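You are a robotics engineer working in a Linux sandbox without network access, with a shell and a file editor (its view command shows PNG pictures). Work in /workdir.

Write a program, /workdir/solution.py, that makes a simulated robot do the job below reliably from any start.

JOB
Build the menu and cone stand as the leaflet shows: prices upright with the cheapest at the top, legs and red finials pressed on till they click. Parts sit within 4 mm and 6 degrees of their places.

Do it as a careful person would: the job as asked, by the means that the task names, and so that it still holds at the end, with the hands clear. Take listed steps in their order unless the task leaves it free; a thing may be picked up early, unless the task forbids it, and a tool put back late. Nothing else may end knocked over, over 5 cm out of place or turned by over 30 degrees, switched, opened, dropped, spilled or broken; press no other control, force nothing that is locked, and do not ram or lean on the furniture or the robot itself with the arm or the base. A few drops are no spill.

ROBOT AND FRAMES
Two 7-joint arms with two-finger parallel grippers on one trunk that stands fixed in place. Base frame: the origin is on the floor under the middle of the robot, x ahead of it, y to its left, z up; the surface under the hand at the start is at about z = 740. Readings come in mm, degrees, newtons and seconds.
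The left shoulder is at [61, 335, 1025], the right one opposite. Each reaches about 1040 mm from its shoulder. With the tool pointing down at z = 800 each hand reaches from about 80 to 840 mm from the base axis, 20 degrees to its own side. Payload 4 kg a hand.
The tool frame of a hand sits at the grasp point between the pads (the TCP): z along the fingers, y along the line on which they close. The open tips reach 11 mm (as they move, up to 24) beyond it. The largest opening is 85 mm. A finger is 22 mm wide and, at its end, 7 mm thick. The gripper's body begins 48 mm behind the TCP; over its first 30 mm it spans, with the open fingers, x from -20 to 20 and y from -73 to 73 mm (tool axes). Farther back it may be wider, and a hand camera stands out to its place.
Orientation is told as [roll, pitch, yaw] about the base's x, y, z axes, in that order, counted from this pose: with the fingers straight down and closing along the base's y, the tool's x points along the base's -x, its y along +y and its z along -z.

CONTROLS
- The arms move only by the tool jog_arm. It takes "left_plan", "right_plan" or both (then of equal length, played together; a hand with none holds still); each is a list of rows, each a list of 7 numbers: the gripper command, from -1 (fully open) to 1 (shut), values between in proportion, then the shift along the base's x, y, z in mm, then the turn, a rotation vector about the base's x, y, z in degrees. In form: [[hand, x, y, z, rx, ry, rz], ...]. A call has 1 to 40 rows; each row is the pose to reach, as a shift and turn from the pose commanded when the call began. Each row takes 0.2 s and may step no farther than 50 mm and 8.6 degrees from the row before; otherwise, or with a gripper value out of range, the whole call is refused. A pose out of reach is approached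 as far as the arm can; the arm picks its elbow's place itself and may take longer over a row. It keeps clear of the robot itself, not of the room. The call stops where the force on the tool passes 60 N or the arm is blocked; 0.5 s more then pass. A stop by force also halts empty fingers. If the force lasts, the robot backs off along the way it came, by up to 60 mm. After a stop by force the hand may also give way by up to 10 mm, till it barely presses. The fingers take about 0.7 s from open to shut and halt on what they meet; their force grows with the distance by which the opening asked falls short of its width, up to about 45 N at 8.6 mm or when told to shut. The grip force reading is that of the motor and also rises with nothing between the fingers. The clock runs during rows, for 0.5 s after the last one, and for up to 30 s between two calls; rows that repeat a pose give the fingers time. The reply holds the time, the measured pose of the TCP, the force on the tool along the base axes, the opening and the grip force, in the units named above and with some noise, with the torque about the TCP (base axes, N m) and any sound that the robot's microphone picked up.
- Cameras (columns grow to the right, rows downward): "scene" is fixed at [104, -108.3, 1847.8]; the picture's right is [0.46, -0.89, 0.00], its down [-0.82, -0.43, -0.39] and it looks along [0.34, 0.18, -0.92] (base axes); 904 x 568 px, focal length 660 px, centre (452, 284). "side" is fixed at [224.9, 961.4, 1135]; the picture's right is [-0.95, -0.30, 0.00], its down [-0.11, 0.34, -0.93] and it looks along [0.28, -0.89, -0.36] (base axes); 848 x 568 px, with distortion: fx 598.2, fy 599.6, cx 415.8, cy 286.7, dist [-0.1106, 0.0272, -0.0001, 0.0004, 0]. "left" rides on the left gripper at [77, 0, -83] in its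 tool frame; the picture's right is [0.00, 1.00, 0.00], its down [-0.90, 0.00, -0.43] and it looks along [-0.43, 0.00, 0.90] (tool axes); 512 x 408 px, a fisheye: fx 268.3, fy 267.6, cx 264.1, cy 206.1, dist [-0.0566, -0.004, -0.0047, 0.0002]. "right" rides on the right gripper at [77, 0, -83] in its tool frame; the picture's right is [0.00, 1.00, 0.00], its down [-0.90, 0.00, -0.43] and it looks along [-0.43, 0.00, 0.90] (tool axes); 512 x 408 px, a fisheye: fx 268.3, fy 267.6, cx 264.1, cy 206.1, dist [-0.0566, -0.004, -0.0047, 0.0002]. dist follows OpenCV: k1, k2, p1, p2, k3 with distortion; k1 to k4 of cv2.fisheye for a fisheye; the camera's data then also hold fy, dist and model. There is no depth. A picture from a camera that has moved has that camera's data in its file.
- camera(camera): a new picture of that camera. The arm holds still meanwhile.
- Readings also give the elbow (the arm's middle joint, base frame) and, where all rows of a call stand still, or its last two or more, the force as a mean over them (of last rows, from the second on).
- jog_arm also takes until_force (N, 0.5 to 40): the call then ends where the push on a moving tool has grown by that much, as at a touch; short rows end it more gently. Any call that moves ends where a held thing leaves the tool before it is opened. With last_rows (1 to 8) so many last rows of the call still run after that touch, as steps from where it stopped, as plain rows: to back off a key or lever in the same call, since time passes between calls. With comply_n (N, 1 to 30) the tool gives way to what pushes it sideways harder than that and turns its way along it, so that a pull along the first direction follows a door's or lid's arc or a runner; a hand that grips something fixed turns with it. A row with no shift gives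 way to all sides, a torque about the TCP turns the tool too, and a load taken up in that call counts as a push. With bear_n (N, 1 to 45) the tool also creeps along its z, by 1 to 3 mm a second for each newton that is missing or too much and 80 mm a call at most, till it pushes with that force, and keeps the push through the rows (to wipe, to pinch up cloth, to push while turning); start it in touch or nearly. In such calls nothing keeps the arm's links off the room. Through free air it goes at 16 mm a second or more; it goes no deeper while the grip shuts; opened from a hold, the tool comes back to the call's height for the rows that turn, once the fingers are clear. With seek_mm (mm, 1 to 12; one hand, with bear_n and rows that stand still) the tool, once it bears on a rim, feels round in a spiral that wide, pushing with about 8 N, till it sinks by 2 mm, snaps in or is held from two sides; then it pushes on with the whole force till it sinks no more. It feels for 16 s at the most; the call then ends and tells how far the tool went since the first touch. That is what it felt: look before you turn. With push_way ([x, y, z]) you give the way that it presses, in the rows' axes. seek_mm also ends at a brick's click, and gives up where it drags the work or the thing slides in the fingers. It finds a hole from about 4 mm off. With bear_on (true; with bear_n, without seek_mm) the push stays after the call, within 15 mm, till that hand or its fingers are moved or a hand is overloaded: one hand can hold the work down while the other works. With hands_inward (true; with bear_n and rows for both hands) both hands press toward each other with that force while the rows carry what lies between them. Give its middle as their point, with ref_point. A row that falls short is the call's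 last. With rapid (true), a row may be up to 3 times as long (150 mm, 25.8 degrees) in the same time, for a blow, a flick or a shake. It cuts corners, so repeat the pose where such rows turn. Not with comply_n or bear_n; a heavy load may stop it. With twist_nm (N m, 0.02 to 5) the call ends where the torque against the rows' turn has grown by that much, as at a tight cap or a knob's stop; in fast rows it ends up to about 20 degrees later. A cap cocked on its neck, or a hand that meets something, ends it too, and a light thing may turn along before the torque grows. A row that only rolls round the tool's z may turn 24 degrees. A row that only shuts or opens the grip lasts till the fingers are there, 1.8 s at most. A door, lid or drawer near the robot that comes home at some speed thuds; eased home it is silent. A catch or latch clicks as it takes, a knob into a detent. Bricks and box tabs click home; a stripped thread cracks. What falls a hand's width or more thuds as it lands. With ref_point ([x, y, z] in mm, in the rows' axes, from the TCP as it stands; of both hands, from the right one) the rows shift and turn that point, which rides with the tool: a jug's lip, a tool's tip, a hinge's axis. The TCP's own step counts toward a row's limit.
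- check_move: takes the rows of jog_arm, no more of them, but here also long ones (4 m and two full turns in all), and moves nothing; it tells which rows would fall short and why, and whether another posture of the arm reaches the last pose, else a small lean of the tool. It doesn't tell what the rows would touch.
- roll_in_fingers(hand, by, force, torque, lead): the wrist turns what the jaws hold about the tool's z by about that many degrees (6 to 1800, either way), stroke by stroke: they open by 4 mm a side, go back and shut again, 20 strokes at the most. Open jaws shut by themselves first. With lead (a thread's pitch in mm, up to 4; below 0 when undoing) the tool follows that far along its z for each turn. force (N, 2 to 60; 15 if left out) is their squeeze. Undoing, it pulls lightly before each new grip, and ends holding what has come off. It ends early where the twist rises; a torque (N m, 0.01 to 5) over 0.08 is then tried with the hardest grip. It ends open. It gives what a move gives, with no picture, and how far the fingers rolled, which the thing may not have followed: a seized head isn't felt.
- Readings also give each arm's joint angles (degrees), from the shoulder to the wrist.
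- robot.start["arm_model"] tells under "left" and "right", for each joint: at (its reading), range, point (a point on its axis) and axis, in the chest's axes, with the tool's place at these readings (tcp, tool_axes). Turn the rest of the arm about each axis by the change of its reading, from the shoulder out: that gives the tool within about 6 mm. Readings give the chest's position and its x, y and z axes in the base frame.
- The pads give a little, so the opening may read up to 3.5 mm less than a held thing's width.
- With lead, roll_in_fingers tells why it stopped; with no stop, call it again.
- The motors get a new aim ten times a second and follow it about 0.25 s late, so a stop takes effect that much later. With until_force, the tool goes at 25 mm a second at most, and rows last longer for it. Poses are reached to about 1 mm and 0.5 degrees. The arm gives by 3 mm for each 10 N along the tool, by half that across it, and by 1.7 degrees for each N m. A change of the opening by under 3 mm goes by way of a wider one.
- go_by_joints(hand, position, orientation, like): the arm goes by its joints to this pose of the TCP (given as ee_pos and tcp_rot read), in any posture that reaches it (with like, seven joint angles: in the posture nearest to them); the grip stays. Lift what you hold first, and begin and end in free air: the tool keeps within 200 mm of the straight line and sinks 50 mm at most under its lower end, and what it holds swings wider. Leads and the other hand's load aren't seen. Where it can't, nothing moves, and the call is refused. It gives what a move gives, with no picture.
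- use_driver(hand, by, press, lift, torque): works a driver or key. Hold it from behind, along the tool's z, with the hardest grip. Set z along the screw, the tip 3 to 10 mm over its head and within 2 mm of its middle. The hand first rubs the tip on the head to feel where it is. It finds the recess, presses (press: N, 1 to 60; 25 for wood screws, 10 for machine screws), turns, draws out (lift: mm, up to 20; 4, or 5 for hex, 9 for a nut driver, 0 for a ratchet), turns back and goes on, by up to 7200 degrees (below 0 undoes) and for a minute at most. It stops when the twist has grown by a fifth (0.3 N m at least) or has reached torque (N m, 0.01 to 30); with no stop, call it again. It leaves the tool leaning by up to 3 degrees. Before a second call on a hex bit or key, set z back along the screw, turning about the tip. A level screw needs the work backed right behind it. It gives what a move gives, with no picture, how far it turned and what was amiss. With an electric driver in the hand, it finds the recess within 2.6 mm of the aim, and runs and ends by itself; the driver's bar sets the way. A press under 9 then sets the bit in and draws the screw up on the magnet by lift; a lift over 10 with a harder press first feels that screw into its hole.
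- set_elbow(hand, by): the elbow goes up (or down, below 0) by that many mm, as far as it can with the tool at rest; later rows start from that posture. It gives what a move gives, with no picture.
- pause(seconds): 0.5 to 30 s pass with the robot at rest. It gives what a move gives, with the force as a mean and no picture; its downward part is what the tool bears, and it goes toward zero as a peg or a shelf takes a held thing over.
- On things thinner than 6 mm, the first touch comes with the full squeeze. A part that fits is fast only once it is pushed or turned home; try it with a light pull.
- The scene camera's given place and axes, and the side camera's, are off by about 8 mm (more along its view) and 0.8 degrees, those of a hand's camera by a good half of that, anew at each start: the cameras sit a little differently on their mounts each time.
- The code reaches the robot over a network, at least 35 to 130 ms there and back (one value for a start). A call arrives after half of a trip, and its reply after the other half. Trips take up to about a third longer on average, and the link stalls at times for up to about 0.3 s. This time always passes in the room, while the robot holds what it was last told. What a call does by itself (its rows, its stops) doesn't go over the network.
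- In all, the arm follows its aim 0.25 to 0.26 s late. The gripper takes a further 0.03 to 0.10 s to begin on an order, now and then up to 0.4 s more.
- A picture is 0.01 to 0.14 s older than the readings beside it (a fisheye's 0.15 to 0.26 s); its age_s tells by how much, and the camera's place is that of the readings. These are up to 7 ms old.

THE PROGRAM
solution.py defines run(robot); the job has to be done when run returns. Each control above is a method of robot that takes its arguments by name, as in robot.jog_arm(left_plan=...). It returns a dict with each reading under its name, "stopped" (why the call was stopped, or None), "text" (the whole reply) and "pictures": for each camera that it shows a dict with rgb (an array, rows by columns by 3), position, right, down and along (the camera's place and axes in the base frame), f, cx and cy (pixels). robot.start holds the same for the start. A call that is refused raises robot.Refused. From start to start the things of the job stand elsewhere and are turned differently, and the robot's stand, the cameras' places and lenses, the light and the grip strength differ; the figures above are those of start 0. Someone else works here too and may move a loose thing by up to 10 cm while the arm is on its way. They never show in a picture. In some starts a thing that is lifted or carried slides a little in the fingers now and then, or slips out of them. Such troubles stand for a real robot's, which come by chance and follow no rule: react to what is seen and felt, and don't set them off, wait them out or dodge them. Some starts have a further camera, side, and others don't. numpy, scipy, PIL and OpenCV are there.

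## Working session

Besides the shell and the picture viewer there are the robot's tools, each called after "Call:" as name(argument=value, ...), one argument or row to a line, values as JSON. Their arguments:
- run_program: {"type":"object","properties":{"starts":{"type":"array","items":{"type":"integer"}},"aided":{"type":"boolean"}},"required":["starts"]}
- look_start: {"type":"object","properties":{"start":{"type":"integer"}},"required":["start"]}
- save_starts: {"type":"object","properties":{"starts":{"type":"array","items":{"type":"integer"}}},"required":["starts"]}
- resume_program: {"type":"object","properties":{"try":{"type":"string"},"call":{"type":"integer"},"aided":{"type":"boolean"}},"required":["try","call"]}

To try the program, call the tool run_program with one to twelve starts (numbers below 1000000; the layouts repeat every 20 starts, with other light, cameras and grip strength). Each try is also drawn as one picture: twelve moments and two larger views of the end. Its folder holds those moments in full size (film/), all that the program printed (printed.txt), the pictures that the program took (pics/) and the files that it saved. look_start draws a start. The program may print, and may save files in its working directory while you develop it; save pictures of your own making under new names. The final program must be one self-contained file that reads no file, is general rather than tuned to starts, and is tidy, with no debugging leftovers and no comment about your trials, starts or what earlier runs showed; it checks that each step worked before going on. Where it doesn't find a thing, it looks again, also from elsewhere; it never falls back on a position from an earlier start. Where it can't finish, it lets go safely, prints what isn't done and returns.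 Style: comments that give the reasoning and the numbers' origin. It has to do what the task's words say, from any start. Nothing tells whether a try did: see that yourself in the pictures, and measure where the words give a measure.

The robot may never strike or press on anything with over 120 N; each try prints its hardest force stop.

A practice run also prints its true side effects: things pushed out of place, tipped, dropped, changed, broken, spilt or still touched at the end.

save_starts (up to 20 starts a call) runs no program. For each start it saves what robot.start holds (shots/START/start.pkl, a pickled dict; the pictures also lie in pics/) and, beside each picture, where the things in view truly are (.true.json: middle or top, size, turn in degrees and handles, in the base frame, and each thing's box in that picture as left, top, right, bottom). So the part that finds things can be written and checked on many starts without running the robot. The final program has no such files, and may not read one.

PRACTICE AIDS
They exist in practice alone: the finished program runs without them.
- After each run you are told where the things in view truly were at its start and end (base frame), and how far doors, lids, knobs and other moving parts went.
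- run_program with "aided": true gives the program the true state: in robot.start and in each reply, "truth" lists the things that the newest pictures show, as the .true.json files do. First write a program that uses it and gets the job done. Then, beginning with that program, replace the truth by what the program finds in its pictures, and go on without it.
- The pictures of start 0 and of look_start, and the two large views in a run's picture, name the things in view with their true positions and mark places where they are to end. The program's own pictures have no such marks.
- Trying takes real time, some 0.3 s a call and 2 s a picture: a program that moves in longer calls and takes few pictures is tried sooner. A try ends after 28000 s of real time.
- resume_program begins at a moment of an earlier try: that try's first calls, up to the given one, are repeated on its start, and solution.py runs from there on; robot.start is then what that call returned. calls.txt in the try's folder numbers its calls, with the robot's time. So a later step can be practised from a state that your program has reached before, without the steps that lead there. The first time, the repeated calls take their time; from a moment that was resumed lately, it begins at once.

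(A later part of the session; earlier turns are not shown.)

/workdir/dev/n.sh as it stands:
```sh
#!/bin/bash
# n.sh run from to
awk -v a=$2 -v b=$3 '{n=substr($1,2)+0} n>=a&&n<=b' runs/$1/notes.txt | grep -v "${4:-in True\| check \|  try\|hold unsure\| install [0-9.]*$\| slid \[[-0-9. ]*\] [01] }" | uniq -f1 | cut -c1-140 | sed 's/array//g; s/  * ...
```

```bash
cd /workdir; cat src/90_job.py
```

```text
# ======================================================================
# The job
# ======================================================================

# seat: the part's pose in the foot's frame. entry: how far above it the part first meets a rim.
Step = collections.namedtuple("Step", "name seat entry")

CONE_TIP = 33.5         # a cone stands on the trough's floor


def leaflet_steps():
    """The leaflet's panels 2 to 10, each as the steps that it leaves in free order."""
    shoulder = FOOT_TOP + POST_TOP
    rail = FOOT_TOP + LEG_TOP + 1
    panels = [[Step("post", yawed((s * SOCKET_X, SOCKET_Y, FOOT_TOP), 90 + 90 * s), TENON) for s in (-1, 1)]]
    for i, shade in enumerate(SLAT_SHADES):
        height = FOOT_TOP + GROOVE_END + i * SLAT_HEIGHT
        panels.append([Step(f"{shade} slat", pose((0, SOCKET_Y, height)), shoulder - height)])
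    return panels + [
        [Step("top rail", pose((0, SOCKET_Y, shoulder)), PIN)],
        [Step("finial", pose((s * SOCKET_X, SOCKET_Y, shoulder + RAIL_HEIGHT + 1)), PIN - RAIL_HEIGHT - 1) for s in (-1, 1)],
        [Step("leg", pose((s * PEG_X, PEG_Y, FOOT_TOP + 0.5)), PEG) for s in (-1, 1)],
        [Step("trough", pose((0, PEG_Y, FOOT_TOP - RECESS_DEPTH)), RECESS_DEPTH)],
        [Step("cone rail", pose((0, PEG_Y, rail)), LEG_PIN)],
        # The middle cone goes first, as the fingers would not fit between the outer two.
        [Step("cone", pose((0, PEG_Y, CONE_TIP)), rail + 15 - CONE_TIP)],
        [Step("cone", pose((s * CONE_HOLE_X, PEG_Y, CONE_TIP)), rail + 15 - CONE_TIP) for s in (-1, 1)]]


# The parts that a kind is put onto, where that is not the foot.
SUPPORTS = {"slat": "post", "top rail": "post", "finial": "post", "cone rail": "leg", "cone": "cone rail"}

# The points of a part that have to find their way in.
TIPS = {"post": [(0, 0, -TENON)], "slat": [(-96, 0, 0), (96, 0, 0)], "top rail": [(-105, 0, 0), (105, 0, 0)],
        "cone rail": [(-116, 0, 0), (116, 0, 0)], "trough": [(-90, 0, 0), (90, 0, 0)]}

CLICKING = ("leg", "finial")

Errand = collections.namedtuple("Errand", "cost action arguments")


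class Builder(Bench):
    stubborn = 0        # joints that have come apart and would not click on again

    # -- planning ---------------------------------------------------------

    def spots_for(self, part, rests, count):
        """Poses at which the part could lie on the cloth, 35 mm clear of its edge and of all else."""
        others = Boxes.union([TRUNK, self.things(part)])
        rests = itertools.cycle(shifted(rest, -middle_of(part.shape, rest) * [1, 1, 0]) for rest in rests)
        spots = []
        for (x, y, yaw), rest in zip(self.dice.uniform((280, -480, 0), (720, 480, 360), (30 * count, 3)), rests):
            T = yawed((x, y, TABLE_Z), yaw) @ rest
            skin = carry(T, part.shape.skin)
            if (len(spots) < count and others.clearance(as_balls(skin), 36).min() > 35
                    and on_cloth(self.table, skin, 35).all()):
                spots.append(T)
        return spots

    def relays(self, part, step, room, rests, dead_end=np.inf):
        """First moves of the easiest pairs of moves, with a new grasp between them.

        `dead_end` is the cost put on a spot from which no second move leads home.
        """
        end = self.foot.T @ step.seat
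        spots = self.spots_for(part, rests, 150)
        if part.kind == "post":     # stood in its socket back to front, a post can be taken from above
            spots.append(end @ yawed((0, 0, 0), 180))
        if not spots:
            return []
        starts = stances(part.kind, part.T, taking=True)
        second = link_costs(self.arms, part.kind, stances(part.kind, end, setting=True), step.entry + 10, spots, room)
        second = np.minimum(second, dead_end)
        i = (second + link_costs(self.arms, part.kind, starts, CLOSE, spots, room)).argmin()
        # Each further grasp is a chance for a mishap, so it has to be well worth it.
        return [Errand(move.cost + second[i] + 2 + 3 * part.relays, self.relay, (part, move))
                for move in moves_between(self.arms, part.kind, starts, stances(part.kind, spots[i]), CLOSE, room)
                if np.isfinite(second[i])]

    def rescues(self, part, step, room):
        """For a part that has fallen awkwardly: a change of hands, a relay in another rest, or else a drag."""
        if part.kind in ("slat", "top rail") and part.T[2, 2] < 0.7:
            starts = stances(part.kind, part.T, taking=True)
            errands = [Errand(meeting.cost, self.hand_over, (part, meeting)) for pair in (self.arms, self.arms[::-1])
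                       for meeting in meetings(*pair, part.kind, starts, room, self.dice)]
        else:
            errands = self.relays(part, step, room, RESTS[part.kind], 30)
        if errands or part.seat is not None:
            return errands
        return [Errand(move.cost + 50, self.drag, (part, move))
                for move in drags(self.arms, part, self.things(part), self.table)]

    def choose(self, steps, whim):
        """The easiest errand toward one of these steps; with some whim, now and then another one."""
        parts = [part for part in self.parts if part.name == steps[0].name and part.step is None]
        # One that has come to lie on the stand goes first, as it may be in the way of its like.
        parts = [part for part in parts if part.middle[2] > TABLE_Z + FOOT_TOP + 2] or parts
        pairs = [(part, step, Boxes.union([FIXTURES, self.things(part)])) for step in steps for part in parts]
        errands = [Errand(move.cost, self.install, (part, move, step))
                   for part, step, room in pairs for move in moves_between(
            self.arms, part.kind, stances(part.kind, part.T, taking=True),
            stances(part.kind, self.foot.T @ step.seat, setting=True), step.entry + 10, room)]
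        if all(errand.cost > 2.5 for errand in errands):
            errands += [errand for part, step, room in pairs
                        for errand in self.relays(part, step, room, RESTS[part.kind][:1])]
        errands = errands or [errand for pair in pairs for errand in self.rescues(*pair)]
        if not errands:
            raise Setback(f"no hand can bring the {steps[0].name} to its place")
        return min(errands, key=lambda errand: errand.cost + whim * self.dice.random())

    # -- taking and putting down --------------------------------------------

    def grip(self, arm, part, grasp):
        # Card is held with about 20 N, all else with the whole force.
        arm.set_fingers(grasp.width - 8 if part.kind == "cone" else 0)
        if abs(arm.opening - grasp.width) > 5:
            return False
        # The pads have centred and squared the part; along them it lies where it was seen.
        seen, meant = inverse(arm.T) @ part.T, inverse(grasp.tool)
        swing = turn_of(seen[:3, :3] @ meant[:3, :3].T)[1]
        contact = carry(grasp.tool, (0, 0, 14))
        hold = turned(meant, swing * Y, 14 * Z)
        arm.hold = arm.taken = shifted(hold, (carry(seen, contact) - carry(hold, contact)) * [1, 0, 1])
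        arm.load, arm.slid, arm.gripped, part.seat = part, False, arm.opening, None
        return True

    def take(self, part, move):
        arm, grasp = move.arm, move.grasp
        self.clear_for(arm)
        part.T = move.start.T

        def tool_at(height):
            return shifted(part.T @ move.start.tilt @ grasp.tool, height * UP)

        arm.asked = opening = opening_for(tool_at(0), grasp.width, self.things(part))
        arm.travel(arm.hover(tool_at(CLOSE), HOVER, self.room(arm)), self.room(arm), [tool_at(CLOSE), tool_at(0)])
        self.confirm(part, arm.picture())
        arm.glide(tool_at(CLOSE))
        self.confirm(part, arm.picture())
        arm.align(tool_at(CLOSE - 5), [(0, 0, 20)], 1.2)
        if arm.lower(arm.T[2, 3] - tool_at(0)[2, 3], 6) or not self.grip(arm, part, grasp):
            part.lose()
            self.let_go(arm, CLOSE, opening)
            raise Setback(f"the fingers missed the {part.name}")
        arm.withdraw(CLOSE, HOVER, self.room(arm))
        self.measure_hold(arm, arm.picture())

    def let_go(self, arm, rise, opening=None):
        opening = opening or opening_for(arm.T, arm.gripped, self.things(arm.load))
        arm.load = None
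        arm.set_fingers(opening)
        arm.withdraw(rise, HOVER, self.room(arm))

    def put_down(self, arm, end):
        """On the table, to be grasped anew."""
        part = arm.load
        T = end @ inverse(arm.hold)
        arm.travel(arm.hover(shifted(T, CLOSE * UP), HOVER, self.room(arm)), self.room(arm), [shifted(T, CLOSE * UP), T])
        self.measure_hold(arm, arm.picture())
        arm.glide(shifted(end, 25 * UP) @ inverse(arm.hold))
        arm.lower(25 if part.kind == "cone" else 36, 3)
        self.let_go(arm, CLOSE)
        part.T = end
        self.confirm(part, arm.picture())

    def relay(self, part, move):
        self.take(part, move)
        part.relays += 1
        if move.end.T[2, 3] > TABLE_Z + FOOT_TOP - 1 and part.kind == "post":
            self.fit_in(move.arm, move.end, TENON)
        else:
            self.put_down(move.arm, move.end.T)

    def touch(self, arm, tool, force, then=()):
        """Come down with shut fingers till they push with that force; returns whether they met anything."""
        self.clear_for(arm)
        arm.asked = 0
        arm.travel(arm.hover(shifted(tool, CLOSE * UP), HOVER, self.room(arm)), self.room(arm), [tool, *then])
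        arm.align(shifted(tool, 7 * UP), [(0, 0, 20)], 1.2)
        return arm.lower(28, force)

    def drag(self, part, move):
        """The fingertips press on the part with 6 N; their rubber holds better than what it lies on."""
        arm, tool = move.arm, move.grasp.tool
        if self.touch(arm, tool, 3, [move.end.T @ tool]):
            arm.jog(paced([arm.T, move.end.T @ arm.T], 4, 4), bear_n=6, push_way=[0, 0, -1])
        part.lose()
        arm.withdraw(CLOSE, HOVER, self.room(arm))

    def hand_over(self, part, meeting):
        giver, taker, grasp = meeting.move.arm, meeting.taker, meeting.grasp
        self.take(part, meeting.move)
        giver.travel(meeting.T @ inverse(giver.hold), self.room(giver))
        self.measure_hold(giver, giver.picture())
        taker.asked = spread_for(grasp.width)
        T = part.T
        taker.travel(backed(T @ grasp.tool, CLOSE + HOVER), self.room(taker), [backed(T @ grasp.tool, CLOSE)])
        for distance in (CLOSE, CLOSE - 5):
            # The two arms disagree by a millimetre or two, and the part may have slid in the giver's fingers.
            view = taker.picture()
            guess = Guess(part.shape, T, T @ grasp.tool, [3, 3, 1, 1, 1, 2], giver.boxes)
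            fit([guess], [view], 8)
            note("meet", guess.change, round(guess.firmness, 2), round(guess.support, 2))  # dev
            T = guess.T if is_shown(part, guess, [view]) else T
            taker.glide(backed(T @ grasp.tool, distance), 15)
        met = taker.feel((T @ grasp.tool)[:3, 3] - taker.T[:3, 3], 4)
        part.T = T
        got = not met and self.grip(taker, part, grasp)
        leaving = giver if got else taker
        leaving.load = None
        leaving.set_fingers(spread_for(giver.gripped if got else grasp.width))
        leaving.glide(backed(leaving.T, CLOSE + HOVER), 20)
        self.park(leaving)
        if not got:
            raise Setback(f"the {taker.side} hand did not get the {part.name}")

    def free_hands(self):
        for arm in self.arms:
            if arm.load is None and arm.opening < 5:        # shut on nothing after a slip
                arm.set_fingers(20)
            arm.get_clear(self.room(arm))
            if arm.load:
                self.clear_for(arm)
                self.put_down(arm, self.place_for_load(arm))

    def place_for_load(self, arm):
        """A free pose on the table: in the part's usual rest if the grasp allows that, else in another, else as held."""
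        part = arm.load
        as_held = pose((0, 0, -(part.shape.skin @ part.T[2, :3]).min()), part.T[:3, :3])
        # The poses are tested a little higher up, as the part may sit deeper in the fingers than was planned.
        for rests, lift in ((RESTS[part.kind][:1], 8), (RESTS[part.kind], 8), (RESTS[part.kind] + [as_held], 24)):
            spots = [Stance(shifted(like, lift * UP), np.eye(4), gap(like, part.T)[0] / 200)
                     for spot in self.spots_for(part, rests, 100) for like in likenesses(part.kind, spot)]
            cost = efforts(arm, spots, [Grasp(inverse(arm.hold), arm.gripped, 0)], CLOSE,
                           Boxes.union([FIXTURES, self.things(part)]))[:, 0]
            if np.isfinite(cost).any():
                return shifted(spots[cost.argmin()].T, -lift * UP)
        raise Setback(f"there is no room to put the {part.name} down")

    # -- fitting parts in -----------------------------------------------------

    def supports(self, part, seat):
        found = [other for other in self.seated if other.kind == SUPPORTS.get(part.kind)]
        if part.kind == "finial":
            return sorted(found, key=lambda post: abs(post.seat[0, 3] - seat[0, 3]))[:1]
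        return found

    def goal(self, seat, entry, supports):
        """The seat, moved as far as the supports stand off their own at the height of the entry."""
        T = self.foot.T @ seat
        if supports:
            tops = [(0, 0, seat[2, 3] + entry - part.seat[2, 3]) for part in supports]
            meant = np.array([carry(self.foot.T @ part.seat, top) for part, top in zip(supports, tops)])
            found = np.array([carry(part.T, top) for part, top in zip(supports, tops)])
            if len(supports) == 2:
                T = turned(T, (heading(found[1] - found[0]) - heading(meant[1] - meant[0])) * UP, T[:3, 3])
            T = shifted(T, (found - meant).mean(0) * [1, 1, 0])
        return T

    def fit_in(self, arm, end, entry, step=None):
        part = arm.load
        seat = inverse(self.foot.T) @ end.T
        supports = self.supports(part, seat)
        tips = TIPS.get(part.kind, [(0, 0, 0)])
        clicks, snaps = part.kind in CLICKING, self.heard("snap")

        def tool_at(height):
            return shifted(self.goal(seat, entry, supports), height * UP) @ end.tilt @ inverse(arm.hold)

        def height():
            return (carry(part.T, tips) - carry(self.foot.T @ seat, tips))[:, 2].mean()

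        def home():
            if clicks:
                return self.heard("snap") > snaps
            # The trough creeps up in the fingers, which then meet the foot first; it drops the last few mm.
            return height() < (9 if part.kind == "trough" else min(0.55 * entry, 10))

        def on_pin():
            return clicks and height() < entry - 4

        arm.travel(arm.hover(tool_at(entry + 10), HOVER - 10, self.room(arm)), self.room(arm),
                   [tool_at(entry + 10), tool_at(0)])
        for attempt in range(3):
            views = []
            for over in (12, None):
                views.append(arm.picture())
                self.measure_hold(arm, views[-1], pushed=attempt > 0)
                guesses = self.measure_stand(arm, views, supports)
                if over:
                    arm.glide(tool_at(entry + over + 6 * arm.slid), 15)
            error = arm.align(tool_at(entry + 5 + 6 * arm.slid), carry(arm.hold, tips), 0.4)
            if part.kind == "cone":     # pushed from below, a cone would jump out of the fingers
                arm.lower(height() - 1.5, 3)
            else:
                arm.lower(height() + 8 + 6 * arm.slid, 5)
            first = height()  # dev
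            if part.kind == "trough":
                # A search with a push would drive it up between the pads, so it is tried a little to each side.
                for way in [level(azimuth) for azimuth in (90, 270, 0, 180, 45, 225, 135, 315)] + [0 * UP]:
                    if 2 < height() < 7:
                        arm.align(shifted(tool_at(entry + 4), 1.8 * self.foot.T[:3, :3] @ way), carry(arm.hold, tips), 0.5)
                        arm.lower(height() + 4, 4)
            elif part.kind != "cone" and (not home() or part.kind == "cone rail" and height() > 3):
                arm.jog([arm.T] * 3, bear_n=20 if clicks else 10, seek_mm=3 + attempt, push_way=[0, 0, -1])
                if not (clicks and home()):
                    arm.lower(max(height(), 0) + 8, 6)
            if not home() and on_pin():
                arm.lower(30, 15)
                # Without a click it has slid up in the fingers: either on its pin, or stuck on top of it.
                self.measure_hold(arm, arm.picture(), pushed=True)
            note("in", home(), f"al {error:.1f} h {first:.1f} {height():.1f}", self.heard("snap"), self.heard("pop"), "stand", [f"{g.firmness:.2f}" for g in guesses], guesses[0].change[[0, 1, 5]])  # dev
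            if home() or on_pin():
                break
            arm.withdraw(entry + 12 - height(), HOVER - 10, self.room(arm))
        else:
            part.missed = part.middle
            raise Setback(f"the {part.name} does not go in")
        part.seat, part.step, part.clicked = seat, step, clicks and home()
        self.place_stand()
        self.let_go(arm, min(entry + 10, 120))
        if not clicks:
            self.check_seated(part, arm.picture())

    def heard(self, sound):
        return sum(arm.sounds[sound] for arm in self.arms)

    def loose_joints(self):
        """Each snap is a joint made. Each pop is one come apart again, which a jolt or a twist can do."""
        return sum(part.kind in CLICKING for part in self.seated) - self.heard("snap") + self.heard("pop")

    def press(self, part, force):
        """Push on a leg or a finial from above. Unlike a grip, the fingertips cannot twist it off again."""
        tips = touches(self.stand().boxes, part.middle)
        cost = np.array([efforts(arm, [Stance(np.eye(4), np.eye(4), 0.0)], tips, CLOSE,
                                 Boxes.union([FIXTURES, self.things()]))[0] + [tip.cost for tip in tips]
                         + math.dist(arm.T[:3, 3], part.middle) / 300 for arm in self.arms])
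        if np.isinf(cost).all():
            return
        side, i = np.unravel_index(cost.argmin(), cost.shape)
        arm = self.arms[side]
        met = self.touch(arm, tips[i].tool, force)
        note("press", part.name, force, met, arm.T[2, 3] - tips[i].tool[2, 3], self.heard("snap"), self.heard("pop"))  # dev
        arm.withdraw(CLOSE, HOVER, self.room(arm))

    def press_home(self):
        """While joints are loose, press on one after the other, beginning under the hand."""
        joints = [part for part in self.seated if part.kind in CLICKING]
        joints.sort(key=lambda part: min(math.dist(arm.T[:3, 3], part.middle) for arm in self.arms))
        for part, force in itertools.product(joints, (15, 30)):
            if self.loose_joints() > self.stubborn:
                self.press(part, force)
        for part in joints:
            if self.loose_joints() > self.stubborn and not part.clicked:
                part.lose()
                raise Setback(f"the {part.name} does not click on")
            part.clicked = True
        self.stubborn = self.loose_joints()

    def install(self, part, move, step):
        self.take(part, move)
        self.fit_in(move.arm, move.end, step.entry, step)

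    # -- the whole job --------------------------------------------------------

    def recover(self, part, steps):
        """Find a missing part. If it has dropped into an open seat that needs no press, its step is done."""
        self.look_for(part, [self.foot.T @ step.seat for step in steps])
        for step in steps if part.kind not in CLICKING else ():
            for like in likenesses(part.kind, self.foot.T @ step.seat):
                if (math.dist(part.middle, middle_of(part.shape, like)) < 3 and gap(part.T, like)[1] < 9
                        and angle_between(part.T[:3, 2], UP) < MOST_LEAN):
                    part.seat, part.step = inverse(self.foot.T) @ like, step

    def advance(self, steps, whim):
        if self.table is None:
            return self.take_stock(self.survey())
        if self.leaflet.T is None:
            self.look_for(self.leaflet)
        if self.foot.T is None or self.foot.missed is not None:
            self.look_for_foot()
        for part in self.parts:
            if part.name == steps[0].name and part.step is None and (part.T is None or part.missed is not None):
                return self.recover(part, steps)
        errand = self.choose(steps, whim)
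        note("==", errand.arguments[0].name, errand.action.__name__, round(errand.cost, 1))  # dev
        errand.action(*errand.arguments)

    def open_steps(self, panels):
        """The steps still to be done, panel by panel. One that was done may have come undone again."""
        panels = [[step for step in panel if all(part.step is not step for part in self.parts)] for panel in panels]
        return [steps for steps in panels if steps]

    def complete(self, panels):
        """Work through the panels in their order; give up after many setbacks with nothing gained."""
        setbacks = collections.Counter()
        while True:
            left = self.open_steps(panels)
            stage = sum(map(len, left))
            if setbacks[stage] > 7:
                return
            try:
                self.free_hands()
                self.press_home()
                if not left:
                    return
                self.advance(left[0], 0.7 * int(setbacks[stage]))
                setbacks[stage] += 0.25
            except Setback as trouble:
                setbacks[stage] += trouble.weight
                note("SETBACK", trouble)  # dev

    def retire(self):
        """Hands empty and away from the stand; returns whether that worked."""
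        for attempt in range(4):
            try:
                for arm in self.arms:
                    if arm.load and attempt >= 2:       # no better place was found for it than straight below
                        any(arm.lower(150, 3) for _ in range(3))
                        arm.load.lose()
                        self.let_go(arm, CLOSE)
                self.free_hands()
                for arm in self.arms:
                    self.park(arm)
                return True
            except Setback:
                continue
        return False

    def build(self):
        panels = leaflet_steps()
        self.complete(panels)
        undone = [step.name for steps in self.open_steps(panels) for step in steps]
        if self.loose_joints() > 0:
            undone.append("a leg or finial has come loose")
        if not self.retire():
            undone.append("parking the hands")
        print("Not done: " + ", ".join(undone) if undone else "The stand is built.")


def run(robot):
    Builder(robot).build()
```

```bash
cd /workdir; cat src/80_bench.py
```

```text
# ======================================================================
# Keeping track of what lies where
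# ======================================================================

SLAT_SHADES = ("pink", "brown", "purple", "orange", "yellow", "white")     # dearest first

# Travelling hands stay above the tallest loose part (56 mm), wherever it may have been moved.
BLANKET = Boxes.spanning((150, 1500, -1500, 1500, 700, TABLE_Z + 56))

MOST_LEAN = 4.5             # 6 degrees are allowed, and a picture tells a lean to about 1.5
SURVEY_DISTANCE = 440.0     # with the camera this far from the table, the fingers clear the tallest thing on it


class Bench:
    def __init__(self, robot):
        self.robot = robot
        self.arms = [Arm(robot, side) for side in ("left", "right")]
        # Big and telling things come first, as what is found is ruled out for the rest.
        self.parts = [Part(kind) for kind in ("foot", "leaflet", "top rail", "cone rail", "post", "post", "trough",
                                              "cone", "cone", "cone")]
        self.parts += [Part("slat", shade) for shade in SLAT_SHADES]
        self.parts += [Part(kind) for kind in ("leg", "leg", "finial", "finial")]
        self.foot, self.leaflet = self.parts[:2]
        self.table = None       # the cloth's outline
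        self.dice = np.random.default_rng(0)

    def things(self, *without):
        return Boxes.union(part.boxes for part in self.parts if part not in without)

    @property
    def seated(self):
        return [part for part in self.parts if part.seat is not None]

    def stand(self):
        """The foot with all that stands on it, as one part."""
        stand = Part("foot")
        stand.shape = Assembly([(self.foot.shape, np.eye(4))] + [(part.shape, part.seat) for part in self.seated])
        stand.looks = (sorted({shade for part in [self.foot] + self.seated for shade in part.looks[0]}), [], 0)
        stand.T = self.foot.T
        return stand

    @property
    def unsafe(self):
        """While the leaflet or the stand has yet to be found, it could be anywhere, up to 270 mm tall."""
        return self.leaflet.T is None or self.foot.T is None

    def room(self, arm):
        """All that the arm and its load have to keep clear of on their ways."""
        unknown = [Boxes.spanning((250, 1300, -900, 900, 700, 1010))] if self.unsafe else []
        return Boxes.union([FIXTURES, BLANKET, self.things(arm.load), *unknown]
                           + [other.boxes for other in self.arms if other is not arm])

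    def park(self, arm):
        """High up and out to its own side, where the other arm never needs to go."""
        outward = 1 if arm.side == "left" else -1
        T = pose((330, 520 * outward, 1080), turn([0, 0, 180 + 35 * outward]) @ TOOL_DOWN)
        if gap(arm.T, T)[0] > 20:
            arm.mind_elbow()
            arm.travel(T, self.room(arm))

    def clear_for(self, arm):
        for other in self.arms:
            if other is not arm:
                self.park(other)

    # -- looking over the table -------------------------------------------

    def survey(self):
        """Six pictures a hand, at wrist turns far enough apart to calibrate its camera."""
        views = []
        for arm, outward in zip(self.arms[::-1], (-1, 1)):
            self.clear_for(arm)
            arm.mind_elbow()
            arm.asked = 85
            for x, y, yaw, slant in ((500, 330, -70, -10), (380, 330, -110, 0), (660, 380, 180, 0),
                                     (680, 100, 180, 10), (380, 80, 120, 0), (560, 40, 80, -10)):
                tools, _ = arm.vantages(np.array([x, y * outward, TABLE_Z]), SURVEY_DISTANCE, self.room(arm),
                                        [yaw * outward], [slant])
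                try:
                    arm.travel(tools[0], self.room(arm))
                except Setback:
                    continue
                views.append(arm.picture())
        return views

    def take_stock(self, views):
        top = TopView(views)
        mounts = [arm.mount for arm in self.arms]
        # The foot gives a first calibration. Only with that do its sockets and pegs clearly tell its front from its back.
        for number, part in enumerate([self.foot] + self.parts):
            T, mark = search(part, top, self.things(part), RESTS[part.kind][:1])
            part.T = T if mark > 0.1 or number == 0 else None
            if part is self.foot and part.T is not None:
                self.refit([part], views, 5, mounts)
        self.refit([part for part in self.parts if part.T is not None and part is not self.leaflet], views, 2.5, mounts)
        cloth = cv2.morphologyEx(np.uint8(top.plane(0)[0][..., 0] > 128), cv2.MORPH_OPEN, np.ones((5, 5), np.uint8))
        self.table = cv2.convexHull(np.float32(top.grid[cloth > 0]))[:, 0]

    def refit(self, parts, views, blur, mounts=()):
        guesses = [on_table(part, part.T, self.things(part)) for part in parts]
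        fit(guesses, views, blur, mounts)
        for part, guess in zip(parts, guesses):
            part.T = guess.T

    def look_at(self, place, points, normals, distance, slants):
        """Four pictures by the nearer hand that show, from several sides, the faces through these points around a place."""
        arm = self.arms[int(place[1] < 0)]
        self.clear_for(arm)
        arm.asked = 85
        distance = SURVEY_DISTANCE if self.unsafe else distance
        tools, cost = arm.vantages(place, distance, self.room(arm), range(0, 360, 30), slants, 14)
        cost += self.dice.random(len(cost))
        eyes = (tools @ CAMERA)[:, :3, 3]
        things = self.things()
        seen = np.array([~Boxes.union([things, finger_boxes(85).at(tool)]).hide(points, eye)
                         * (2 * (unit(eye - points) * normals).sum(1)).clip(0, 1) for tool, eye in zip(tools, eyes)])
        wanted, views = np.ones(len(points)), []
        for _ in range(8):
            i = (cost - 12 * (seen @ wanted) / wanted.sum()).argmin()
            if len(views) == 4 or np.isinf(cost[i]):
                break
            cost += 3 * np.exp(-(np.linalg.norm(eyes - eyes[i], axis=1) / (0.45 * distance)) ** 2)
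            cost[i] = np.inf
            try:
                arm.travel(tools[i], self.room(arm))
            except Setback:
                continue
            views.append(arm.picture())
            wanted *= 1 - 0.5 * seen[i]
        return views

    def look_around(self, place, distance, radius, slants):
        around = [share * radius * level(yaw) + height * UP for share in (0.3, 0.65, 1)
                  for yaw in range(0, 360, 30) for height in (8, 45)]
        return self.look_at(place, place + around, UP, distance, slants)

    def look_closely(self, part, place):
        return self.look_around(place, 240, np.ptp(part.shape.skin, axis=0).max() / 2, (-42, -28, 0, 28, 42))

    def look_at_sides(self, part, T):
        """From 240 mm, at the long sides of a post or slat at T."""
        middle, axis = middle_of(part.shape, T), long_axis(part.kind)
        sides = [(1, 0, 0), (-1, 0, 0), (0, 1, 0), (0, -1, 0)] if part.kind == "post" else [(0, 1, 0), (0, -1, 0)]
        normals = np.repeat(sides, 5, 0) @ T[:3, :3].T
        along = np.tile(np.linspace(-60, 60, 5), len(sides))[:, None] * (T[:3, :3] @ axis)
        return self.look_at(middle, middle + along + 16 * normals, normals, 240, (-50, -35, -20, 20, 35, 50))

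    def traces(self, part, views):
        return Traces(part, views, [other for other in self.parts if other is not part and other.T is not None], self.table)

    def locate(self, part, views, place, radius, seats=()):
        """The part's pose, if these pictures show it around that place."""
        traces = self.traces(part, views)
        rough = traces.best(place, radius, self.dice)
        T = None if rough is None else settle(part, rough, traces, self.things(part), seats, self.dice)
        if T is None:
            return None
        # The leaflet's drawings can pass for a part, but a real one rests on something.
        ground = Boxes.union([FIXTURES, self.things(part, self.leaflet)])
        return T if ground.clearance(as_balls(carry(T, part.shape.skin)), 20).min() < 12 else None

    def review(self, place, views):
        """Find anew the loose parts around a place, as a falling one may have knocked them aside."""
        disturbed = {}
        for part in self.parts[2:]:
            if part.T is not None and part.seat is None and part.boxes.clearance(as_balls([place]), 200)[0] < 150:
                near = nearest_views(views, part.middle, 2)
                guess = on_table(part, part.T, self.things(part))
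                fit([guess], near, 3)
                if is_shown(part, guess, near):
                    part.T = guess.T
                elif guess.count > 30:
                    disturbed[part] = part.T
                    part.lose()
        for part, before in disturbed.items():
            part.T = self.locate(part, views, part.missed, 110)
            note("disturbed", part.name, middle_of(part.shape, before), None if part.T is None else part.middle)  # dev
            # It keeps its mark for a closer look when its turn comes; till then it has to be kept clear of.
            part.T = before if part.T is None else part.T

    def shows_at(self, part, T):
        """Look from close by whether the part is at T; if so it is placed there. Returns the pictures."""
        others = self.things(part)
        if part.kind == "slat":     # a brown one against the brown foot has no edges, but its lettering can be read
            views = self.look_at_sides(part, T)
            if legibility(part, T, views, others).max() > 0.35 and likeness(part, T, views, others) > 0.3:
                part.T = T
        else:
            views = self.look_closely(part, middle_of(part.shape, T))
            guess = in_seat(part, T, views, others)
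            note("seat", part.name, guess.change, f"f{guess.firmness:.2f} s{guess.support:.2f} n{guess.count}", likeness(part, guess.T, views, others))  # dev
            if is_shown(part, guess, views):
                part.T = guess.T
        return views

    def look_for(self, part, seats=()):
        """Around where the part went missing, else over the whole table; then from close by, for how it lies."""
        missed = part.missed if part.T is None else part.middle
        part.T = part.missed = None
        views, visited = [], []
        for seat in seats:      # let go just above its seat, a part is likely to have dropped in
            if missed is not None and math.dist(missed[:2], seat[:2, 3]) < 120:
                views += self.shows_at(part, seat)
                if part.T is not None:
                    return self.find_top(part, views)
        searches = [] if missed is None else [(missed, 260)]
        for centre, radius in searches + [(np.r_[self.table.mean(0), TABLE_Z], 750)]:
            views += self.look_around(centre, 370, 180, (-30, -15, 0, 15, 30)) if centre is missed else self.survey()
            for _ in range(2):
                rough = self.traces(part, views).best(centre, radius, self.dice)
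                if rough is None or any(math.dist(middle_of(part.shape, rough), place) < 40 for place in visited):
                    break
                place = middle_of(part.shape, rough)
                visited.append(place)
                views += self.look_closely(part, place)
                self.review(place, views)
                part.T = self.locate(part, views, place, 120, seats)
                note("look for", part.name, radius, place, None if part.T is None else (part.middle, part.T[2, :3]))  # dev
                if part.T is not None:
                    return self.find_top(part, nearest_views(views, part.middle, 6))
        part.missed = visited[0] if visited else missed
        raise Missing(f"the {part.name} is nowhere to be seen")

    def find_top(self, part, views):
        """Edges don't tell how a post, a slat or a finial has rolled; the groove, the lettering and the hole do."""
        middle = part.middle
        if part.kind == "post":
            marks = groove_marks(part.T, views, self.things(part))
            if marks.max() < 0.1:
                marks = groove_marks(part.T, views + self.look_at_sides(part, part.T), self.things(part))
            note("groove", marks * 10)  # dev
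            part.T = part.T @ yawed((0, 0, 0), 90 * marks.argmax())
        if part.kind == "slat":
            upright, flipped = legibility(part, part.T, views, self.things(part))
            note("text", round(upright, 2), round(flipped, 2))  # dev
            # A standing slat is most likely still upright, so it takes a clear reading to say otherwise.
            if (upright - flipped) * np.sign(part.T[2, 2] + 0.5) < -0.1 * abs(part.T[2, 2]):
                part.T = turned(part.T, 180 * part.T[:3, 1], middle)
        if part.kind == "finial":
            hole = hole_direction(middle, views, self.things(part))
            tilt = angle_between(hole, -UP)
            note("hole", round(tilt), round(heading(hole)))  # dev
            # Tilted by less than 30 degrees it would have dropped back onto its ring.
            T = pose(axes=turn(heading(-hole) * UP) @ turn(tilt * (tilt > 30) * Y))
            part.T = shifted(T, middle - middle_of(part.shape, T))

    def look_for_foot(self):
        """It may have been moved with all that stands on it, though hardly turned right round."""
        before, stand = self.foot.T, self.stand()
        self.foot.T = self.foot.missed = None
        self.place_stand()
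        try:
            self.look_for(stand, [] if before is None else [before])
        finally:
            self.foot.T = before if stand.T is None else stand.T
            self.foot.missed = stand.missed
            if before is not None and self.foot.T[:3, 0] @ before[:3, 0] < 0:
                self.foot.T = self.foot.T @ yawed((0, 0, 0), 180)
            self.place_stand()

    def place_stand(self):
        for part in self.seated:
            part.T = None if self.foot.T is None else self.foot.T @ part.seat

    def confirm(self, part, view):
        """Fit a loose part to a close picture; if that doesn't show it there, it has been moved."""
        # End for end, a lying post fits along its sides as well, but its ends are only half as firm.
        flips = (0, 180) if part.kind == "post" and abs(part.T[2, 2]) < 0.3 else (0,)
        for blur in (3, 8):
            guesses = [on_table(part, turned(part.T, flip * UP, part.middle), self.things(part)) for flip in flips]
            fit(guesses, [view], blur)
            guess = guesses[guesses[-1].firmness > max(guesses[0].firmness + 0.2, 0.5)]
            if is_shown(part, guess, [view]):
                part.T = guess.T
                if guess is not guesses[0]:
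                    raise Setback(f"the {part.name} lies the other way round")
                return
        note("unsure", guess.change, guess.firmness, guess.support)  # dev
        part.lose()
        raise Setback(f"the {part.name} is not where it was")

    # -- close measuring --------------------------------------------------

    def measure_hold(self, arm, view, pushed=False):
        """Flat pads centre and square a part; along them it can slide, and it can swing about them.

        One picture tells a part's distance only to about 10 mm. So the part is taken to be
        where it was grasped unless the picture rules that out and shows it well elsewhere:
        lower down, or after a push also higher up.
        """
        part = arm.load
        pads = arm.T @ pose((0, 0, tip_reach(arm.opening) - 8))
        before = arm.T @ arm.taken
        guess = Guess(part.shape, before, pads, [0.7, 0.6, 0.4, 0.3, 0.5, 0.4])
        fit([guess], [view], 3)
        # A post fills the picture and fits it firmly, so there a weaker doubt is reason enough.
        doubt, gain = (0.58, 1.45) if part.kind == "post" else (0.36, 2.2)
        if guess.firmness < doubt:
            note("hold unsure", round(guess.firmness, 2), round(guess.support, 2))  # dev
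            bar = max(0.38, gain * guess.firmness * guess.support)
            down = -arm.T[2, :3] * [1, 0, 1]
            for drop, swing in itertools.product((3, 8, 13, -4, -10) if pushed else (3, 8, 13), (-8, 0, 8)):
                other = Guess(part.shape, pads @ pose(drop * down, turn(swing * Y)) @ inverse(pads) @ before,
                              pads, [2.5, 0.6, 2.5, 0.3, 3, 0.4])
                fit([other], [view], 5)
                sunk = (middle_of(part.shape, other.T) - middle_of(part.shape, before)) @ arm.T[:3, 2]
                if other.firmness * other.support > bar and (pushed or sunk > 2):
                    guess, bar = other, other.firmness * other.support
                    arm.taken, arm.slid = inverse(arm.T) @ guess.T, True
            note("slid", inverse(pads) @ guess.T @ inverse(before) @ pads[:, 3], round(gap(guess.T, before)[1]), round(guess.firmness, 2), round(guess.support, 2))  # dev
        arm.hold = inverse(arm.T) @ guess.T
        part.T = guess.T
        view.hand = Boxes.union([view.hand, part.boxes.grown(0.5)])

    def measure_stand(self, arm, views, parts):
        """Find the foot anew, and on it these parts, which have a little play in their seats."""
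        # The foot alone gives the truest place, but late in the job little of it shows.
        for thing, own in ((self.foot, []), (self.stand(), self.seated)):
            foot = on_table(thing, self.foot.T, self.things(self.foot, arm.load, *own), 1.5, 0.5)
            fit([foot], views, 3)
            if foot.count < 40 or foot.firmness > 0.2 or foot.support > 0.33:
                break
        else:
            self.foot.missed = self.foot.T[:3, 3]
            raise Setback("the foot is not where it was")
        self.foot.T = foot.T
        self.place_stand()
        guesses = [Guess(part.shape, part.T, part.T, [0.7, 0.7, 0.4, 0.4, 0.4, 1.5], self.things(part, arm.load))
                   for part in parts]
        if guesses:
            fit(guesses, views, 3)
        for part, guess in zip(parts, guesses):
            part.T = guess.T
        return [foot] + guesses  # dev

    def unseat(self, part, T, reason):
        """The part stands amiss in its seat, at T, and has to be put in anew."""
        part.seat, part.step = inverse(self.foot.T) @ T, None
        self.place_stand()
        raise Setback(f"the {part.name} {reason}")

    def check_seated(self, part, view):
        """Seen from above in its seat, a part may show its edges well or its shades, but seldom both."""
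        guess = in_seat(part, part.T, [view], self.things(part))
        alike = likeness(part, guess.T, [view], guess.others)
        note("check", guess.change, round(guess.firmness, 2), round(guess.support, 2), round(alike, 2))  # dev
        if alike < (0.12 if guess.sure else 0.5):
            part.lose()
            raise Setback(f"the {part.name} is not seen in its seat")
        if part.kind == "post":     # its tenon also fits back to front
            front, _, back, _ = groove_marks(part.T, [view], guess.others)
            note("groove", round(front, 2), round(back, 2))  # dev
            if back > front + 0.15:
                self.unseat(part, part.T @ yawed((0, 0, 0), 180), "has its groove on the wrong side")
        if part.kind == "cone rail":    # caught on a pin, an end stands 10 mm high
            ends = [(s * PEG_X, 0, 0) for s in (-1, 1)]
            if (carry(guess.T, ends) - carry(part.T, ends))[:, 2].max() > 7:
                self.unseat(part, guess.T, "hangs on one of its pins")
        if part.kind == "cone":     # the fingers may have nudged its neighbours as well
            for cone in [other for other in self.seated if other.kind == "cone"]:
                guess = in_seat(cone, cone.T, [view], self.things(cone))
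                note("lean", round(angle_between(guess.T[:3, 2], UP), 1), round(guess.firmness, 2), guess.count)  # dev
                if guess.sure and angle_between(guess.T[:3, 2], UP) > MOST_LEAN:
                    self.unseat(cone, guess.T, "leans in its hole")
```

```bash
cd /workdir; ls runs | tail -8; ls runs/017_start90 | head -20; dev/n.sh 017_start90 250 700 | head -90; cat dev/tr.py | head -30
```

```text
016_start86
016_start89
016_start92
017_start81
017_start85
017_start87
017_start90
017_start95
calls.txt
film
film.png
log.pkl
notes.txt
pics
printed.txt
snaps.pkl
solution.py
[284] look for pink slat 260 [558.7 -9.1 816.6] (([562.1, 1.3, 817.7]), ([-0.3, -0. , -1. ]))
[284] text 0.07 0.36
[284] == pink slat hand_over 4.4
[296] SETBACK the fingers missed the pink slat
[351] look for pink slat 260 [561.2 -9.9 816.9] (([563.2, -11.7, 813.6]), ([-0.3, 0. , -1. ]))
[351] text -0.12 0.6
[351] == pink slat drag 44.6
[408] look for pink slat 260 [559.1 -9.6 814.5] (([561.4, -11.3, 810.1]), ([-0.3, -0. , -1. ]))
[408] text -0.07 0.64
[408] == pink slat hand_over 4.0
[420] SETBACK the fingers missed the pink slat
[470] look for pink slat 260 [559.6 3. 817.4] (([561.5, -10.8, 809. ]), ([-0.3, -0. , -1. ]))
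[470] text -0.12 0.5
[470] == pink slat hand_over 4.2
[484] SETBACK the fingers missed the pink slat
[533] look for pink slat 260 [559.4 -2.1 815.6] (([561.3, -11.2, 809.5]), ([-0.3, -0. , -1. ]))
[533] text -0.05 0.65
[533] == pink slat hand_over 3.9
[545] SETBACK the fingers missed the pink slat
[594] look for pink slat 260 [559.2 -0.6 815.5] (([561.3, -20.3, 807.6]), ([ 0.3, 0. , -1. ]))
[594] text -0.0 0.32
[594] == pink slat hand_over 4.6
[619] meet [-4.3 1.2 0. 0.2 -0.1 -4.3] 0.15 0.56
[622] meet [-4.4 1.6 -0.2 -0.1 -0.6 -4.2] 0.48 0.65
[657] SETBACK the foot is not where it was
# tr.py run name from to : truth of a thing whenever it changes
import pickle,sys
log=pickle.load(open(f'/workdir/runs/{sys.argv[1]}/log.pkl','rb'));last=None
for i,(n,k,r) in enumerate(log):
    if n=='camera' and int(sys.argv[3])<=i<=int(sys.argv[4]):
        t=[(x['centre'],x.get('tilt')) for x in r.get('truth',[]) if sys.argv[2] in x['name']]
        if t and t!=last: print(i,t);last=t
```

```bash
cd /workdir; cat runs/017_start90/notes.txt | sed -n 1,200p | awk '{n=substr($1,2)+0} n>=195' | cut -c1-170 | tail -22; python3 dev/tr.py 017_start90 foot 0 900; python3 dev/tr.py 017_start90 pink 150 900 | tail -20; cat dev/x_drop2.py; cat runs/017_start90/printed.txt | tail -5
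```

```text
[533]   try 0.8 [563.9  -9.  809.6] [-0.3  1.  -0.1] f0.19 s0.45 n730 v3.2 m0
[533]   try 0.8 [564.   -3.6 811.1] [0.3 1.  0.1] f0.16 s0.44 n707 v3.6 m0
[533] look for pink slat 260 [559.4  -2.1 815.6] (array([561.3, -11.2, 809.5]), array([-0.3, -0. , -1. ]))
[533] text -0.05 0.65
[533] == pink slat hand_over 3.9
[545] SETBACK the fingers missed the pink slat
[594]   try 0.8 [561.3 -20.3 807.6] [ 0.3  0.  -1. ] f0.18 s0.85 n730 v6.5 m807
[594]   try 0.8 [561.3 -20.3 807.6] [ 0.3 -0.   1. ] f0.19 s0.86 n671 v6.6 m779
[594]   try 0.8 [561.3 -20.3 807.6] [-0.3  0.   1. ] f0.19 s0.86 n671 v6.1 m726
[594]   try 0.8 [566.8 -20.3 814.8] [0.3 0.9 0.3] f0.15 s0.46 n831 v0.5 m0
[594]   try 0.8 [563.3 -17.  807.4] [-0.3  0.9  0.2] f0.05 s0.28 n755 v2.2 m-0
[594] look for pink slat 260 [559.2  -0.6 815.5] (array([561.3, -20.3, 807.6]), array([ 0.3,  0. , -1. ]))
[594] text -0.0 0.32
[594] == pink slat hand_over 4.6
[614] hold unsure 0.23 0.5
[614] slid [-0.8  0.3 -0.1  1. ] 0 0.23 0.5
[619] meet [-4.3  1.2  0.   0.2 -0.1 -4.3] 0.15 0.56
[622] meet [-4.4  1.6 -0.2 -0.1 -0.6 -4.2] 0.48 0.65
[634] hold unsure 0.06 0.47
[634] slid [-0.1  0.6  0.1  1. ] 1 0.06 0.47
[640] == pink slat install 0.3
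[657] SETBACK the foot is not where it was
7 [([511.0, -15.0, 763.0], 0)]
609 [([518.0, -15.0, 768.0], 3)]
614 [([408.0, -22.0, 763.0], 0)]
634 [([407.0, -22.0, 763.0], 0)]
151 [([564.0, 252.0, 751.0], 0)]
220 [([562.0, 251.0, 840.0], 0)]
224 [([565.0, -15.0, 1016.0], 0)]
227 [([563.0, -16.0, 974.0], 0)]
240 [([562.0, -11.0, 812.0], 17)]
301 [([564.0, -11.0, 813.0], 17)]
363 [([562.0, -11.0, 810.0], 16)]
424 [([562.0, -11.0, 810.0], 15)]
488 [([562.0, -11.0, 809.0], 15)]
609 [([563.0, -13.0, 902.0], 15)]
614 [([376.0, -3.0, 1151.0], 85)]
619 [([376.0, -3.0, 1150.0], 85)]
634 [([557.0, 226.0, 847.0], 155)]
653 [([565.0, 224.0, 840.0], 180)]
657 [([563.0, -18.0, 1015.0], 180)]
661 [([588.0, 194.0, 839.0], 179)]
667 [([586.0, 194.0, 751.0], 180)]


_PENDING = []
_align = Arm.align
_fit_in = Builder.fit_in
_goal = Builder.goal
_STATE = dict(fitting=False, yaw=0.0)
_DICE = np.random.default_rng(5)


def fit_in(self, arm, end, entry, step=None):
    _STATE["fitting"] = True
    if arm.load.kind == "cone rail" and "skew" in _PENDING:
        _PENDING.remove("skew")
        _STATE["yaw"] = 0.75 * _DICE.choice([-1, 1])
    try:
        _fit_in(self, arm, end, entry, step)
    finally:
        _STATE["fitting"], _STATE["yaw"] = False, 0.0
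    if "alarm" in _PENDING and self.seated[-1].kind == "cone":
        _PENDING.remove("alarm")
        self.foot.missed = self.foot.T[:3, 3]
        if _STATE["shift"]:
            self.foot.T = shifted(self.foot.T, [-45, 40, 0])
            self.place_stand()


def goal(self, seat, entry, supports):
    T = _goal(self, seat, entry, supports)
    return turned(T, _STATE["yaw"] * UP, carry(T, (116 * _STATE["end"], 0, 0)))


def align(self, T, points, tolerance):
    error = _align(self, T, points, tolerance)
    if self.load and _STATE["fitting"] and self.load.name in _PENDING:
        part, self.load = self.load, None
        _PENDING.remove(part.name)
        note("DROP", part.name)
        self.set_fingers(min(85, self.opening + 12))
        part.lose()
        self.rise(40)
        raise Setback("slipped (forced)")
    return error


Builder.fit_in, Arm.align, Builder.goal = fit_in, align, goal


def run(robot):
    global _REC, _DICE
    _REC = robot = Rec(robot)
    k = int(abs(robot.start["right_ee_pos"][0] * 10 + robot.start["left_ee_pos"][1] * 10))
    _DICE = np.random.default_rng(k)
    _STATE.update(end=_DICE.choice([-1, 1]), shift=k % 2)
    _PENDING.extend(["cone", "cone", "cone"] + list(_DICE.choice(["pink slat", "brown slat"], 1)))
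    try:
        b = robot.bench = Builder(robot)
        P = leaflet_steps()
        P = P[:3] + P[7:8] + P[9:]
        b.complete(P)
        print([s.name for st in b.open_steps(P) for s in st])
        cone = next((p for p in b.seated if p.kind == "cone" and abs(p.seat[0, 3]) < 20), None)
        if cone:
            cone.step = None
            b.complete(P)
        print(b.retire(), [s.name for st in b.open_steps(P) for s in st], b.loose_joints())
    finally:
        robot.save()
        open("notes.txt", "w").write("\n".join(_NOTES) + "\n")
[484] SETBACK the fingers missed the pink slat
[545] SETBACK the fingers missed the pink slat
[657] SETBACK the foot is not where it was
['pink slat', 'brown slat', 'top rail', 'leg', 'leg', 'trough', 'cone rail', 'cone', 'cone', 'cone']
True ['pink slat', 'brown slat', 'top rail', 'leg', 'leg', 'trough', 'cone rail', 'cone', 'cone', 'cone'] 0
```

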